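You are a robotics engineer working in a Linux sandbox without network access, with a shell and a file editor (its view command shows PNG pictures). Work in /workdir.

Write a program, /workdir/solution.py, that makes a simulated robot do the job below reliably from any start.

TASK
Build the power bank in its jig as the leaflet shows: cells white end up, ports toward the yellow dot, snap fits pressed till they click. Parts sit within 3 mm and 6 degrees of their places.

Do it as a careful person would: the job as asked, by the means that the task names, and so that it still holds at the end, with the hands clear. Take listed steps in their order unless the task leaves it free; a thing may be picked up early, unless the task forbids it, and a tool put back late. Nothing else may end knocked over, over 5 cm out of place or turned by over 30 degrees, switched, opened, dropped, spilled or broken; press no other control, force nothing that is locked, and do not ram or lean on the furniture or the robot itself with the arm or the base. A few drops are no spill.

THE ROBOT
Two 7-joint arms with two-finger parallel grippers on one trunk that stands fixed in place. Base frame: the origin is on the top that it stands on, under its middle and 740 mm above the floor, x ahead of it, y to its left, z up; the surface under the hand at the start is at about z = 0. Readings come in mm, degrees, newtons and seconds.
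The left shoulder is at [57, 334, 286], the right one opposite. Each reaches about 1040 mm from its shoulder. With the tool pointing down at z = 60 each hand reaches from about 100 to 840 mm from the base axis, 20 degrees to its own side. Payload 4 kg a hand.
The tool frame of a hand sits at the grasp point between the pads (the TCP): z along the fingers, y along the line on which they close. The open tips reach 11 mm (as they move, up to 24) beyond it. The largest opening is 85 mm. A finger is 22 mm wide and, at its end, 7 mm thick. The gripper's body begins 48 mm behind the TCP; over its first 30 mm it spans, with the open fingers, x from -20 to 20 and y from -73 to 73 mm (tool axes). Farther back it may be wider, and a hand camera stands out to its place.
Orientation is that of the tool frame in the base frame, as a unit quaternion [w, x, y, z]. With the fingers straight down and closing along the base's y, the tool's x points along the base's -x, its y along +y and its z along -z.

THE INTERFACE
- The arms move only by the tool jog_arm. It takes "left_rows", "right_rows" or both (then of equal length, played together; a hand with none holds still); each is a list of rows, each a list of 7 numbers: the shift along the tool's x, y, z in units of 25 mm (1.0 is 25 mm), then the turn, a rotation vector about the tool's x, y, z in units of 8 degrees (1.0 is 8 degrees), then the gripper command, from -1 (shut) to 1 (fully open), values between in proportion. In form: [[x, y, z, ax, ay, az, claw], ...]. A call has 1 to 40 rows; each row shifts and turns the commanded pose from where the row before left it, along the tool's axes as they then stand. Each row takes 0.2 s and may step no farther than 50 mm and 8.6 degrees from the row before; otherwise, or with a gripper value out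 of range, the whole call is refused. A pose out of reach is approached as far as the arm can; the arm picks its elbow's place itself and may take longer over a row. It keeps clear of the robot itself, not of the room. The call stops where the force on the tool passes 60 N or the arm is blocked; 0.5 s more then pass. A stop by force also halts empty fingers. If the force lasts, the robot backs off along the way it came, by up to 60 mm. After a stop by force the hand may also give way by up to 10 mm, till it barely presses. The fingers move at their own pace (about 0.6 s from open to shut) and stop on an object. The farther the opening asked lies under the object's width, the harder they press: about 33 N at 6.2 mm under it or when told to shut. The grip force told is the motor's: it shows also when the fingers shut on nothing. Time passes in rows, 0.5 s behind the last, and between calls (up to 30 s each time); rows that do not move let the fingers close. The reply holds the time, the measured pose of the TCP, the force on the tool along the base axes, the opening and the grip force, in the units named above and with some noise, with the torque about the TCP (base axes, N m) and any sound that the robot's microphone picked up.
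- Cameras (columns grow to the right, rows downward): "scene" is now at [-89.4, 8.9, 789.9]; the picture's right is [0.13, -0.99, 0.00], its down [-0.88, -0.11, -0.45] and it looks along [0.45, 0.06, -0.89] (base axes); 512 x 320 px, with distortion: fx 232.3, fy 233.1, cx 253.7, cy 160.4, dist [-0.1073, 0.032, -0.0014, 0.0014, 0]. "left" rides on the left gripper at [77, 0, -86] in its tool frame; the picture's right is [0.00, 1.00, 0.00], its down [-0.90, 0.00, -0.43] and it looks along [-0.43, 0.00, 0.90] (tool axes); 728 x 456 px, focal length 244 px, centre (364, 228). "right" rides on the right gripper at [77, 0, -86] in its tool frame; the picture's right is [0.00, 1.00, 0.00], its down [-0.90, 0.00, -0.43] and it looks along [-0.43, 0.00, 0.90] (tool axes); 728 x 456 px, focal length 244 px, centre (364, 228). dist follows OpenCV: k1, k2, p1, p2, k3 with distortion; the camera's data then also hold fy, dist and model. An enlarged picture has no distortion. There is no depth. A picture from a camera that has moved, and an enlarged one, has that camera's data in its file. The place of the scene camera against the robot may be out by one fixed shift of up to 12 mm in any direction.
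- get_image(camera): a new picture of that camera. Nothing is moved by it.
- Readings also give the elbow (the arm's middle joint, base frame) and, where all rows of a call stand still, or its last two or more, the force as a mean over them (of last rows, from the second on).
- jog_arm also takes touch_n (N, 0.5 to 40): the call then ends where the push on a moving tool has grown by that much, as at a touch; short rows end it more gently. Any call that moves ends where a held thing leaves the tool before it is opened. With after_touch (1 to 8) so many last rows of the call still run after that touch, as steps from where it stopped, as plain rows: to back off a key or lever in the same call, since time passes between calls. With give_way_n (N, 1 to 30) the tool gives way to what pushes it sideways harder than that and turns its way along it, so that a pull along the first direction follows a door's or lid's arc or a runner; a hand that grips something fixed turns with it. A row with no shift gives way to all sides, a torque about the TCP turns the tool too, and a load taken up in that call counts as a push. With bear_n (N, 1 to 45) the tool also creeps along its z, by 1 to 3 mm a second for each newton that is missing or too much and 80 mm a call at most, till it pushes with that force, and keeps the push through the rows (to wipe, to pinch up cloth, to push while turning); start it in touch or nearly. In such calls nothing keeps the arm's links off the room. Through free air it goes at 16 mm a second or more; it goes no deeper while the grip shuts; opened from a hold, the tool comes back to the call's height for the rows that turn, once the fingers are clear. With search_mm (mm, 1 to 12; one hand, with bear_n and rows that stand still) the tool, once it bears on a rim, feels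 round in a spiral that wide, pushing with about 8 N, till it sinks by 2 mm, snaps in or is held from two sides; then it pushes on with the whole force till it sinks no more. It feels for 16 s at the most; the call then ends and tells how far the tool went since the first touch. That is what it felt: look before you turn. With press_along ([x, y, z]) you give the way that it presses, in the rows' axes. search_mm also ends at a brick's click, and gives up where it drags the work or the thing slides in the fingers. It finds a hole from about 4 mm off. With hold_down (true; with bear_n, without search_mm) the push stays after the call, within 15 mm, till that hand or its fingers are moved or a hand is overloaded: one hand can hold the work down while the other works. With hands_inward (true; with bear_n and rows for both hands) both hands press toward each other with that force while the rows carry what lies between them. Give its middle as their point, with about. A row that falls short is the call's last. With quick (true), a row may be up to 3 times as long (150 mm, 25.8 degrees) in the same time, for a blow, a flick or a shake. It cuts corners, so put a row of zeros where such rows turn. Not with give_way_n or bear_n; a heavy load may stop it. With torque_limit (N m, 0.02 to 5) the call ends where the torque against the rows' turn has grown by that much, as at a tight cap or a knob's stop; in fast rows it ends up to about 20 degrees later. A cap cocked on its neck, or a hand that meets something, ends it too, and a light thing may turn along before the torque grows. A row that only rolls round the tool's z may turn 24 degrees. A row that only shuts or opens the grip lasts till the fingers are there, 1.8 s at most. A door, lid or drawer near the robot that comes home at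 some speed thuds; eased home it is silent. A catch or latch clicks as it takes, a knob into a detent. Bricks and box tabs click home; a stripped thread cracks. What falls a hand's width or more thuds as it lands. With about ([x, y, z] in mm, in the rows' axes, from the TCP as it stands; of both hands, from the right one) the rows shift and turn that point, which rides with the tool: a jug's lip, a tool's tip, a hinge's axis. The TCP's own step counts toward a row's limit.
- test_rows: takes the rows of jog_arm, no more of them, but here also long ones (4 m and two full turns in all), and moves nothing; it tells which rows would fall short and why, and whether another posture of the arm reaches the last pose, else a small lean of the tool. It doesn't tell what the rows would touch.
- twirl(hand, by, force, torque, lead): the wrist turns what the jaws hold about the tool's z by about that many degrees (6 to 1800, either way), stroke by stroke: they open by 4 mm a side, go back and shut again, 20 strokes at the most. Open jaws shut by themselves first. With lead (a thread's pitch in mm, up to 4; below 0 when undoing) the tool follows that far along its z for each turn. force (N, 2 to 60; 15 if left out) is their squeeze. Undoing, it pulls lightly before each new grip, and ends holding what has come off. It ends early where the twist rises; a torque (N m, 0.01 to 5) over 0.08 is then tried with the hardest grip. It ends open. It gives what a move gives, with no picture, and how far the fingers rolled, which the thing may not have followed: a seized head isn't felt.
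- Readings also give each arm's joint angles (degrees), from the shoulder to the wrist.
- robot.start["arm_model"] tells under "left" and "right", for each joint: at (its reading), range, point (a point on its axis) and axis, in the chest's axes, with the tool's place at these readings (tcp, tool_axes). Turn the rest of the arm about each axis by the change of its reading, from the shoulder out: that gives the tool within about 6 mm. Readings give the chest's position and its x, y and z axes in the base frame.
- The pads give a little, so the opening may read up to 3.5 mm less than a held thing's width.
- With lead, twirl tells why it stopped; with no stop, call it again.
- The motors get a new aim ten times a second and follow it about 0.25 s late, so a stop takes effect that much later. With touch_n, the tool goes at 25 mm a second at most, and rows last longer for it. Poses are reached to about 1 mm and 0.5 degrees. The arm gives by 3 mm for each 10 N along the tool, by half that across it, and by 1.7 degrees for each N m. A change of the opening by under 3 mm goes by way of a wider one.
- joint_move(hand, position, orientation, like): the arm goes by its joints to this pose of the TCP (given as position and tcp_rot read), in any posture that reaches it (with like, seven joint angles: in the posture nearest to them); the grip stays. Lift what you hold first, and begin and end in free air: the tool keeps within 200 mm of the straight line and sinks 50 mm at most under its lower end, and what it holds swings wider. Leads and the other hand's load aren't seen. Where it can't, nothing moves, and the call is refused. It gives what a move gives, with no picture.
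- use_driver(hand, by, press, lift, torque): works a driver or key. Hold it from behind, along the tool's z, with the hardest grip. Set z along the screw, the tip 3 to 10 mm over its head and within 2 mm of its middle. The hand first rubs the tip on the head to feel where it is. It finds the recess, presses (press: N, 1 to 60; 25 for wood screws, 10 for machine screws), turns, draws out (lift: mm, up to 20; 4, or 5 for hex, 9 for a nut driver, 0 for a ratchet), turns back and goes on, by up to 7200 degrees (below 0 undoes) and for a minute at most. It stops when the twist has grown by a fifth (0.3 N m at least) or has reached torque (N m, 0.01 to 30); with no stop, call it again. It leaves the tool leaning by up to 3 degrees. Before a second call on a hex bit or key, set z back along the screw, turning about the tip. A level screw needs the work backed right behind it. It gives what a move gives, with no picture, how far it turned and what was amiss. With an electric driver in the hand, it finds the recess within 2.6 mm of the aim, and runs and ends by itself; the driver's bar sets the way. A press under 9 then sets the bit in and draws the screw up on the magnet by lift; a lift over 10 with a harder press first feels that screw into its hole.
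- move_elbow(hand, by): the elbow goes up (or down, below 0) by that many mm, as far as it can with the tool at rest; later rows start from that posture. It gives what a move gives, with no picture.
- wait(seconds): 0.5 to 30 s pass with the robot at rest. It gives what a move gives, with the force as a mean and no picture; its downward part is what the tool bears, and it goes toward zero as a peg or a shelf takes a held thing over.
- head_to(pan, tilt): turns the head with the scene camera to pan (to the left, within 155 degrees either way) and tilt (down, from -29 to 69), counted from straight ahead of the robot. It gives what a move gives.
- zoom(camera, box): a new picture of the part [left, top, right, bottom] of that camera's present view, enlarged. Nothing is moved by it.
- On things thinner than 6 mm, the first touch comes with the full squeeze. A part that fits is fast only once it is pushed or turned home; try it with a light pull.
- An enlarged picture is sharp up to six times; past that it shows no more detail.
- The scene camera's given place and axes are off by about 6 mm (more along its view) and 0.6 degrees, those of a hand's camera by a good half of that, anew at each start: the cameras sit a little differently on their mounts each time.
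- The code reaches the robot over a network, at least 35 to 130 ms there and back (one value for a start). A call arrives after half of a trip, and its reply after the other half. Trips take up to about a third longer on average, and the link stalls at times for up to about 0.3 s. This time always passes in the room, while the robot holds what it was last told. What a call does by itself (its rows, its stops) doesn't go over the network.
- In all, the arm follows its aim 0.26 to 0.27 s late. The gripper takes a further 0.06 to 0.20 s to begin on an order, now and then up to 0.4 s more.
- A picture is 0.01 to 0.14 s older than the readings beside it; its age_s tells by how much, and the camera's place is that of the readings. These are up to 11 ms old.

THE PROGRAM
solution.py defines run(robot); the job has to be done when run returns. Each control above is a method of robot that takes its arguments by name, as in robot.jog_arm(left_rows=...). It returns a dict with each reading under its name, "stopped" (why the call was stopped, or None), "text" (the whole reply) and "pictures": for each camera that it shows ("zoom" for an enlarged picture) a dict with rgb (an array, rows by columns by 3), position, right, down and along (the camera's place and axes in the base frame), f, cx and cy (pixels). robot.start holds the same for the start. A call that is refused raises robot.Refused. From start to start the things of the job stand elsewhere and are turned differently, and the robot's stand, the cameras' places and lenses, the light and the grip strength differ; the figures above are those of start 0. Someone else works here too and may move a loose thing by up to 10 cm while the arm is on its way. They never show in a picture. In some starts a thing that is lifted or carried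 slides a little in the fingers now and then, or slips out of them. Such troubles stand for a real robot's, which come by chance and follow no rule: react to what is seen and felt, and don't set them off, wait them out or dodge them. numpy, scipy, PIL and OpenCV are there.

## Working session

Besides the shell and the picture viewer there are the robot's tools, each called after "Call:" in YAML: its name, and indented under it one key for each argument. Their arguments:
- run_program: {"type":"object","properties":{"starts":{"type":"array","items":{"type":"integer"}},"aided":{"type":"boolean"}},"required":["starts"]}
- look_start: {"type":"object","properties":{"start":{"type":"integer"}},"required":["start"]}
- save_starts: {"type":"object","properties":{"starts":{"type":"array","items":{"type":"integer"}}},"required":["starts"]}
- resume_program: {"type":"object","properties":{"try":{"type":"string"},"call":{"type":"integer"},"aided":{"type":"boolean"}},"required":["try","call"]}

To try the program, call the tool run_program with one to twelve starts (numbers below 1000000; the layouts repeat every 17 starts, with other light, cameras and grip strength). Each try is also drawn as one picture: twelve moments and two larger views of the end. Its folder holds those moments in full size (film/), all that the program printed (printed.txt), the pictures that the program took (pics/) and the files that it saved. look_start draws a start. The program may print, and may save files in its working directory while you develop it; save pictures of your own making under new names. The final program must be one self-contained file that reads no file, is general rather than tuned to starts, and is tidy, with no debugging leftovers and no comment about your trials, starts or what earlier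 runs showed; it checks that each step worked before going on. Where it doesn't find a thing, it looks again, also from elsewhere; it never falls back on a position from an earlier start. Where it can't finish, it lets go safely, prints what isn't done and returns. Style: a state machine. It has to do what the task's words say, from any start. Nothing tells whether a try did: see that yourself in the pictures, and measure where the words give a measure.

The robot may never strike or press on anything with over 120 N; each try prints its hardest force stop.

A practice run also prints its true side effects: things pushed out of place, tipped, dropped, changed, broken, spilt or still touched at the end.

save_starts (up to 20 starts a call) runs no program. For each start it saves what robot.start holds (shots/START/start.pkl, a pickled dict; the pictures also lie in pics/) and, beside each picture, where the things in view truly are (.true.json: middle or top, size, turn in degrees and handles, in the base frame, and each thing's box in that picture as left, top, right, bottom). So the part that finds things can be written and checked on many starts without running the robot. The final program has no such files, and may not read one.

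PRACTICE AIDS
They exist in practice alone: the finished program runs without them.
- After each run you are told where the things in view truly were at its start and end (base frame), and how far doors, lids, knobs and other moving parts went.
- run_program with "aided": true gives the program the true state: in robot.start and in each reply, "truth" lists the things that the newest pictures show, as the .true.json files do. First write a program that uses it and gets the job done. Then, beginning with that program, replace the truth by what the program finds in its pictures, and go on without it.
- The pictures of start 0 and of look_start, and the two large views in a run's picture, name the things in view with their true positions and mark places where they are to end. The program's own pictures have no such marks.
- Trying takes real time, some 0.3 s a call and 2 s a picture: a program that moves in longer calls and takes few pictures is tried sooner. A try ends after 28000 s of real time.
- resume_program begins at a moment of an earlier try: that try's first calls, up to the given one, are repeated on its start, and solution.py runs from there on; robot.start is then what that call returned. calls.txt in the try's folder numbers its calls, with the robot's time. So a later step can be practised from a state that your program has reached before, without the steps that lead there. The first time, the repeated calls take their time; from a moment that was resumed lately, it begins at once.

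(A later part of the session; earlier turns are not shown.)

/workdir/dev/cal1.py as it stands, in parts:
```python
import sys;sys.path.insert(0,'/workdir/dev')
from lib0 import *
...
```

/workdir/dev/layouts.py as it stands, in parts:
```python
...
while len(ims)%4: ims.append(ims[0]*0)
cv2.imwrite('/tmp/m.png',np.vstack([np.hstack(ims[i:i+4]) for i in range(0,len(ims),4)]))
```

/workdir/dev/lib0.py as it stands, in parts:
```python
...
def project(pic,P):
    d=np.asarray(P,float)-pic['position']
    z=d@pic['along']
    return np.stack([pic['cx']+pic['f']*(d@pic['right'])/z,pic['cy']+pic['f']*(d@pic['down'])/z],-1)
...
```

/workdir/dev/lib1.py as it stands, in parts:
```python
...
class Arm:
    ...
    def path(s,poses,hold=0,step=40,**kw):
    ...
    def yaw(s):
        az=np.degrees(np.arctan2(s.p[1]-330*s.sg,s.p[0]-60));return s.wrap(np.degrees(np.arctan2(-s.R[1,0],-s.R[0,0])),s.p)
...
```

Call:
run_program:
  starts: [0]
  aided: true

```text
start 0: the program ran to its end; ended at 48 s after 24 calls; force stops 0; side effects: none; picture: runs/011_start0/film.png
truly, at the start (base frame, mm): purple cell middle [404.0, 247.0, 33.0], turned -111.0 degrees; purple cell middle [404.0, 328.0, 33.0], turned -48.0 degrees; purple cell middle [460.0, 272.0, 37.0], turned 16.0 degrees; purple cell middle [460.0, 239.0, 37.0], turned 69.0 degrees; purple cell middle [460.0, 206.0, 37.0], turned 122.0 degrees; purple cell middle [450.0, -8.0, 33.0], turned -141.0 degrees; red cell holder middle [523.0, 441.0, 9.0], turned -44.0 degrees; white bottom cap middle [138.0, 230.0, 7.0], turned -8.0 degrees; black cell holder middle [236.0, 77.0, 13.0], turned 146.0 degrees; charge board middle [175.0, -253.0, 7.0], turned -16.0 degrees; torch reflector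 middle [441.0, 110.0, 6.0], turned 176.0 degrees; teal sleeve middle [461.0, -252.0, 46.0], turned -103.0 degrees; white top cap middle [184.0, -63.0, 5.0], turned -120.0 degrees; orange button middle [309.0, -360.0, 5.0], turned 168.0 degrees; yellow torch lens middle [387.0, -353.0, 5.0], turned 113.0 degrees; dust stopper middle [383.0, -251.0, 7.0], turned -73.0 degrees
truly, at the end (base frame, mm): purple cell middle [404.0, 247.0, 33.0], turned -111.0 degrees; purple cell middle [404.0, 328.0, 33.0], turned -48.0 degrees; purple cell middle [460.0, 272.0, 37.0], turned 16.0 degrees; purple cell middle [460.0, 239.0, 37.0], turned 69.0 degrees; purple cell middle [460.0, 206.0, 37.0], turned 122.0 degrees; purple cell middle [450.0, -8.0, 33.0], turned -141.0 degrees; red cell holder middle [523.0, 441.0, 9.0], turned -44.0 degrees; white bottom cap middle [138.0, 230.0, 7.0], turned -8.0 degrees; black cell holder middle [236.0, 77.0, 13.0], turned 146.0 degrees; charge board middle [175.0, -253.0, 7.0], turned -16.0 degrees; torch reflector middle [441.0, 110.0, 6.0], turned 176.0 degrees; teal sleeve middle [461.0, -252.0, 46.0], turned -103.0 degrees; white top cap middle [184.0, -63.0, 5.0], turned -120.0 degrees; dust stopper middle [383.0, -251.0, 7.0], turned -73.0 degrees; dust stopper middle [482.0, -120.0, 7.0], turned -180.0 degrees; power bank leaflet middle [634.0, 30.0, 133.0], turned -90.0 degrees
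time: 31.2
left_position: [360.2, 130.1, 199.4]
left_tcp_rot: [0.001, -0.707, 0.707, -0.001]
left_force: [0.3, 0.0, 0.2]
left_mean force: [0.11, 0.09, -0.11]
left_moment: [0.0, 0.02, 0.0]
left_gripper_width: 85.3
left_grip_force: 0.1
left_joint angles: [3.3, 18.8, -38.7, 110.5, 14.3, 55.4, 41.3]
left_elbow: [196.0, 327.9, 685.8]
right_position: [392.6, -159.4, 289.7]
right_tcp_rot: [-0.155, -0.157, 0.69, 0.69]
right_force: [-0.5, -0.8, -0.4]
right_mean force: [0.03, 0.02, 0.12]
right_moment: [-0.03, 0.01, -0.01]
right_gripper_width: 85.3
right_grip_force: 0.1
right_joint angles: [-29.9, 53.1, -26.5, 99.6, -47.0, 94.4, -126.0]
right_elbow: [348.6, -498.8, 542.4]
left joints allow a turn about the tool's z of: [190.0, -240.0]
chest position: [-0.1, 0.1, 285.8]
chest axes: [[1.0, 0.0, 0.0], [0.0, 1.0, 0.0], [0.0, 0.0, 1.0]]
head pan, tilt: [7.2, 63.1]
jm 32.1 [359.9 130.1 200.3] err [-0.1  0.1  0.3] [-0.  -0.2  0. ] w 85.3 0.0 F [0.2, -0.6, 0.3] 
0.6488444805145264
jm 32.9 [362.3 130.4 200.2] err [0.3 0.4 0.2] [-0.  -0.2  0. ] w 85.3 0.0 F [0.0, 0.0, -0.5] 
wait 34.4 [362.1 130.3 200.2] err [0.1 0.3 0.2] [-0.  -0.2  0. ] w 85.3 0.1 F [-0.1, 0.1, 0.1] 
wait 36.0 [362.1 130.3 200.2] err [0.1 0.3 0.2] [-0.  -0.2  0. ] w 85.3 0.1 F [-0.2, 0.1, 0.9] 
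wait 37.5 [362.1 130.3 200.2] err [0.1 0.3 0.2] [-0.  -0.2  0. ] w 85.3 0.0 F [0.8, -0.9, -0.4] 
wait 39.0 [362.1 130.3 200.2] err [0.1 0.3 0.2] [-0.  -0.2  0. ] w 85.3 0.0 F [0.5, -0.4, 0.2] 
wait 40.6 [362.1 130.3 200.2] err [0.1 0.3 0.2] [-0.  -0.2  0. ] w 85.3 0.0 F [0.3, 0.2, 0.8] 
wait 42.1 [362.1 130.3 200.2] err [0.1 0.3 0.2] [-0.  -0.2  0. ] w 85.3 0.2 F [0.2, 0.7, 0.2] 
time: 48.3
left_position: [362.2, 29.9, 199.8]
left_tcp_rot: [0.001, 0.812, 0.584, -0.001]
left_force: [0.7, 0.0, -0.5]
left_moment: [-0.03, 0.01, 0.0]
left_gripper_width: 85.3
left_grip_force: 0.1
left_joint angles: [8.5, 80.8, -119.8, 98.4, 75.0, 117.5, 175.5]
left_elbow: [469.8, 282.8, 358.9]
right_position: [392.6, -159.4, 289.8]
right_tcp_rot: [-0.155, -0.157, 0.69, 0.689]
right_force: [0.6, -0.6, 0.0]
right_moment: [-0.01, 0.01, -0.01]
right_gripper_width: 85.3
right_grip_force: 0.1
right_joint angles: [-29.9, 53.1, -26.4, 99.6, -47.0, 94.4, -126.0]
right_elbow: [348.6, -498.8, 542.4]
left joints allow a turn about the tool's z of: [0.0, -360.0]
chest position: [-0.1, 0.1, 285.8]
chest axes: [[1.0, 0.0, 0.0], [0.0, 1.0, 0.0], [0.0, 0.0, 1.0]]
head pan, tilt: [7.2, 63.1]
```

```bash
cd /workdir; cat > /tmp/h.py <<'EOF'
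import sys;sys.path.insert(0,'/workdir/dev')
from lib0 import *
M=np.array([[0,1,0],[-.9026,0,-.4304],[-.4304,0,.9026]]).T
CAL={'right':[-5.635,3.567,1.362,-0.018,-0.403,0.241],'left':[-0.443,0.264,3.462,-0.012,0.276,-0.252]}
def fix(pic,h,tp):
    m=np.array(CAL[h]);C=np.stack([pic['right'],pic['down'],pic['along']],1)
    p=dict(pic);p['position']=(pic['position'] if tp is None else tp+C@M.T@[77,0,-86])+C@m[:3];C=C@Rot.from_rotvec(np.radians(m[3:])).as_matrix()
    p['right'],p['down'],p['along']=C.T;return p
if __name__=='__main__':
  out=[]
  for k,(pic,(op,oR),(p,R)) in enumerate(pickle.load(open('runs/011_start0/hand.pkl','rb'))):
    pic=fix(pic,'right',op);s=2
    a,z=np.meshgrid(np.arange(-110*s,110*s)/s,np.arange(-220*s,35*s)/s)
    W=p+a[...,None]*R[:,0 if k==0 else 1]+z[...,None]*R[:,2];uv=project(pic,W).astype(np.float32)-.5
    o=cv2.remap(pic['rgb'][...,::-1].copy(),uv[...,0],uv[...,1],cv2.INTER_CUBIC);o=((o/255.)**.6*255).astype(np.uint8)
    for g in range(-100,101,20): cv2.line(o,((g+110)*s,0),((g+110)*s,600),(0,200,255),1);cv2.putText(o,str(g),((g+110)*s-10,505),0,.35,(0,0,255))
    for g in range(-200,30,20): cv2.line(o,(0,(g+220)*s),(600,(g+220)*s),(0,200,255),1);cv2.putText(o,str(g),(0,(g+220)*s),0,.35,(0,0,255))
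    out.append(o)
  cv2.imwrite('/tmp/m.png',np.hstack(out))
EOF
cp /tmp/h.py dev/fix0.py; python3 /tmp/h.py
```

```text
(no output)
```

View /tmp/m.png

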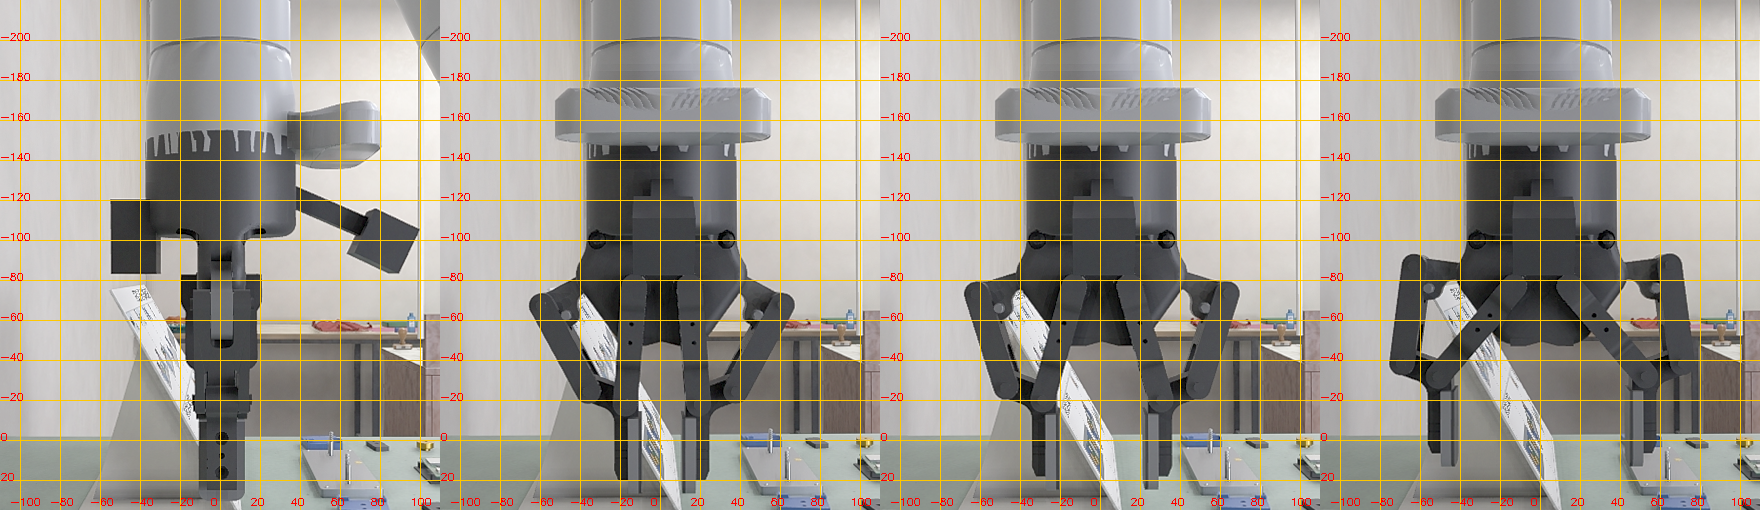

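```bash
mkdir -p /workdir/src; cd /workdir; cat > src/a_head.py <<'EOF'
"""Builds the power bank in its jig, step by step as the leaflet shows.

Lengths are in mm, angles in degrees, forces in N.  A pose is a 4 x 4 matrix.
"""
from dataclasses import dataclass, field
from itertools import product

import cv2
import numpy as np
from scipy import ndimage
from scipy.optimize import least_squares
from scipy.spatial.transform import Rotation


# ------------------------------------------------------------------ geometry

def pose(position=(0, 0, 0), axes=None):
    T = np.eye(4)
    T[:3, 3] = position
    if axes is not None:
        T[:3, :3] = axes
    return T


def shift(x=0.0, y=0.0, z=0.0):
    return pose((x, y, z))


def turn(axis, degrees):
    return pose(axes=Rotation.from_euler(axis, degrees, degrees=True).as_matrix())


def twist(step):
    """The pose of a shift and a rotation vector in degrees."""
    return pose(step[:3], Rotation.from_rotvec(step[3:], degrees=True).as_matrix())


def inv(T):
    return pose(-T[:3, :3].T @ T[:3, 3], T[:3, :3].T)


def apply(T, points):
    return np.asarray(points, float) @ T[:3, :3].T + T[:3, 3]


def rotvec(T):
    return Rotation.from_matrix(T[:3, :3]).as_rotvec(degrees=True)


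def gap(A, B):
    """Distance and angle between two poses."""
    D = inv(A) @ B
    return np.linalg.norm(D[:3, 3]), np.linalg.norm(rotvec(D))


def blend(A, B, t):
    axes = A[:3, :3] @ Rotation.from_rotvec(t * rotvec(inv(A) @ B), degrees=True).as_matrix()
    return pose(A[:3, 3] + t * (B[:3, 3] - A[:3, 3]), axes)


def heading(vector):
    return np.degrees(np.arctan2(vector[1], vector[0]))


def wrap(degrees):
    return (degrees + 180) % 360 - 180


def flat(x, y, z, yaw):
    return shift(x, y, z) @ turn("z", yaw)


def tool_down(x, y, z, yaw):
    """The tool pointing down, its camera looking toward the heading yaw."""
    return flat(x, y, z, yaw) @ turn("y", 180)


def tool_yaw(T):
    return heading(T[:3, 1]) - 90


EOF
cat > src/b_view.py <<'EOF'
# ------------------------------------------------------------------ pictures

CAMERA_MOUNT = shift(77, 0, -86) @ turn("y", -25.5) @ turn("z", 90)
CAMERA_F, CAMERA_SIZE = 244.1, (728, 456)

# Log colour against the mat: brightness, red - green, blue - green, and the spreads
# of brightness and of hue.
COLOURS = {
    "mat": (-0.08, 0.00, 0.00, 0.22, 0.045),
    "white": (0.50, 0.12, 0.08, 0.17, 0.06),
    "black": (-1.15, 0.11, 0.12, 0.32, 0.12),
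    "slate": (-0.35, 0.02, 0.25, 0.20, 0.06),
    "steel": (0.05, 0.13, 0.10, 0.30, 0.04),
    "purple": (-0.30, 0.50, 0.95, 0.45, 0.25),
    "red": (-0.50, 1.10, 0.08, 0.45, 0.22),
    "teal": (-1.00, -1.10, 0.08, 0.50, 0.27),
    "green": (-0.85, -0.45, -0.17, 0.30, 0.14),
    "yellow": (0.00, 0.20, -0.68, 0.35, 0.14),
    "orange": (-0.25, 0.78, -0.58, 0.35, 0.15),
    "wood": (-0.20, 0.43, -0.29, 0.40, 0.10),
}
LABEL = {name: i for i, name in enumerate(COLOURS)}


class View:
    """A picture of a hand's camera, with the pose of the tool when it was taken."""

    def __init__(self, picture, tcp, mount_error, mat_hue=None):
        axes = np.stack([picture["right"], picture["down"], picture["along"]], 1)
        self.tool = pose(tcp, Rotation.from_matrix(axes @ CAMERA_MOUNT[:3, :3].T).as_matrix())
        self.f = picture["f"]
        self.centre = np.array([picture["cx"], picture["cy"]])
        self.rgb = picture["rgb"].astype(np.float32)
        self.size = np.array(self.rgb.shape[1::-1])
        self.mat_hue = mat_hue
        self._labels = None
        self._blurred = {}
        self.remount(mount_error)

    def remount(self, mount_error):
        self.camera = self.tool @ CAMERA_MOUNT @ twist(mount_error)
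        self.eye = self.camera[:3, 3]

    def project(self, points):
        local = (points - self.eye) @ self.camera[:3, :3]
        return local[..., :2] / np.maximum(local[..., 2:], 1.0) * self.f + self.centre

    def pixel_size(self, points):
        return (points - self.eye) @ self.camera[:3, 2] / self.f

    def on_level(self, pixels, z):
        """Where the rays through pixels meet the level z."""
        xy = (np.asarray(pixels, float) - self.centre) / self.f
        rays = xy @ self.camera[:3, :2].T + self.camera[:3, 2]
        return self.eye + rays * ((z - self.eye[2]) / np.minimum(rays[..., 2:], -1e-3))

    def inside(self, pixels, margin=1):
        return np.all((pixels > margin) & (pixels < self.size - margin), -1)

    def tone(self, blur):
        """The smoothed picture on a scale that evens out bright and dark edges."""
        if blur not in self._blurred:
            self._blurred[blur] = np.sqrt(cv2.GaussianBlur(self.rgb, (0, 0), blur) + 4)
        return self._blurred[blur]

    @property
    def labels(self):
        """For each pixel the nearest of COLOURS."""
        if self._labels is None:
            self._labels = self._classify()
        return self._labels

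    def _classify(self):
        log = np.log(cv2.GaussianBlur(self.rgb, (0, 0), 0.7) + 8)
        light = log.mean(2)
        hue = log[..., [0, 2]] - log[..., 1:2]
        if self.mat_hue is None:
            self.mat_hue = np.median(hue[:self.size[1] // 2].reshape(-1, 2), 0)
        centre = self.mat_hue
        for reach in (0.09, 0.06, 0.05):
            mat = (np.linalg.norm(hue - centre, axis=2) < reach) & (light > 3.8)
            if mat.mean() < 0.03:
                break
            centre = np.median(hue[mat], 0)
        self.mat_hue = centre
        level = np.median(light[mat]) if mat.any() else np.median(light)
        mat &= abs(light - level) < 0.45
        small = [cv2.GaussianBlur(cv2.resize(a.astype(np.float32), None, fx=1 / 8, fy=1 / 8,
                                             interpolation=cv2.INTER_AREA), (0, 0), 6)
                 for a in (mat * (light - level), mat)]
        local = cv2.resize(small[0] / (small[1] + 0.02), tuple(self.size))
        self.light, self.hue = light - level - local, hue - centre
        costs = [((self.light - l) / sl) ** 2 + ((self.hue - np.float32((a, b))) ** 2).sum(2) / sh ** 2
                 + 2 * np.log(sl * sh * sh) for l, a, b, sl, sh in COLOURS.values()]
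        return np.argmin(costs, 0).astype(np.uint8)

    def mask(self, *colours):
        return np.isin(self.labels, [LABEL[c] for c in colours])


def sample(image, pixels):
    """Values of an image at an (n, m, 2) array of pixel places."""
    pixels = (pixels - 0.5).astype(np.float32)
    return cv2.remap(image, pixels[..., 0], pixels[..., 1], cv2.INTER_LINEAR,
                     borderMode=cv2.BORDER_REPLICATE)


EOF
cat > dev/dv.py <<'EOF'
import sys,glob,pickle,os
sys.path.insert(0,'/workdir/dev')
exec(compile(''.join(open(f).read() for f in sorted(glob.glob('/workdir/src/[a-y]_*.py'))),'/workdir/all.py','exec'))
open('/workdir/all.py','w').write(''.join(open(f).read() for f in sorted(glob.glob('/workdir/src/[a-y]_*.py'))))
np.set_printoptions(precision=2,suppress=True,linewidth=170)
PAL=np.array([(110,150,110),(255,255,255),(0,0,0),(70,90,200),(170,170,170),(160,0,220),(230,0,0),(0,200,200),(0,100,0),(255,255,0),(255,140,0),(140,90,40)],np.uint8)
def grid(ims,c,fn='/tmp/m.png',sc=1):
    ims=[np.ascontiguousarray(i) for i in ims]
    h=max(i.shape[0] for i in ims);w=max(i.shape[1] for i in ims)
    ims=[cv2.copyMakeBorder(i,0,h-i.shape[0],0,w-i.shape[1],0) for i in ims]
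    while len(ims)%c: ims.append(ims[0]*0)
    o=np.vstack([np.hstack(ims[i:i+c]) for i in range(0,len(ims),c)])[...,::-1]
    cv2.imwrite(fn,cv2.resize(o,None,fx=sc,fy=sc,interpolation=cv2.INTER_AREA) if sc!=1 else o)
EOF
cat > /tmp/t.py <<'EOF'
from dv import *
ims=[]
for s in (0,1,2,4,5,6,10,12):
    st=pickle.load(open(f'shots/{s}/start.pkl','rb'))
    for h in ('right',):
        v=View(st['pictures'][h],st[h+'_position'],np.zeros(6))
        ims+=[v.rgb.astype(np.uint8)[:240],PAL[v.labels][:240]];print(s,h,v.mat_hue)
grid(ims,2)
EOF
PYTHONPATH=dev python3 /tmp/t.py
```

```text
Traceback (most recent call last):
  File "/tmp/t.py", line 1, in <module>
    from dv import *
  File "/workdir/dev/dv.py", line 3, in <module>
    exec(compile(''.join(open(f).read() for f in sorted(glob.glob('/workdir/src/[a-y]_*.py'))),'/workdir/all.py','exec'))
    ~~~~^^^^^^^^^^^^^^^^^^^^^^^^^^^^^^^^^^^^^^^^^^^^^^^^^^^^^^^^^^^^^^^^^^^^^^^^^^^^^^^^^^^^^^^^^^^^^^^^^^^^^^^^^^^^^^^^^
  File "/workdir/all.py", line 8, in <module>
    ims=[np.ascontiguousarray(i) for i in ims]
    ^^^^^^
ModuleNotFoundError: No module named 'cv2'
```

View /tmp/m.png

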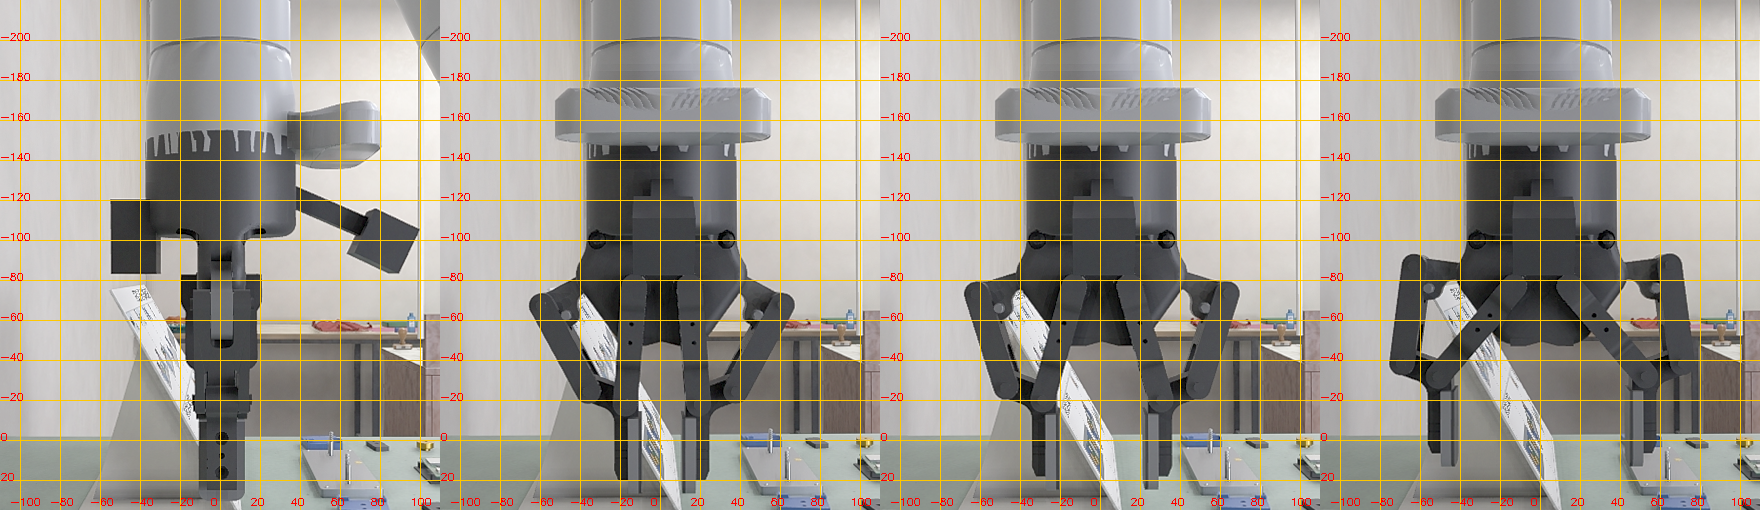

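```bash
cd /workdir; cp /tmp/t.py dev/t.py; python3 dev/t.py
```

```text
0 right [-0.12 -0.07]
1 right [-0.06 -0.11]
2 right [-0.07 -0.11]
4 right [-0.07 -0.13]
5 right [-0.12 -0.08]
6 right [-0.14 -0.07]
10 right [-0.08 -0.16]
12 right [-0.07 -0.09]
```

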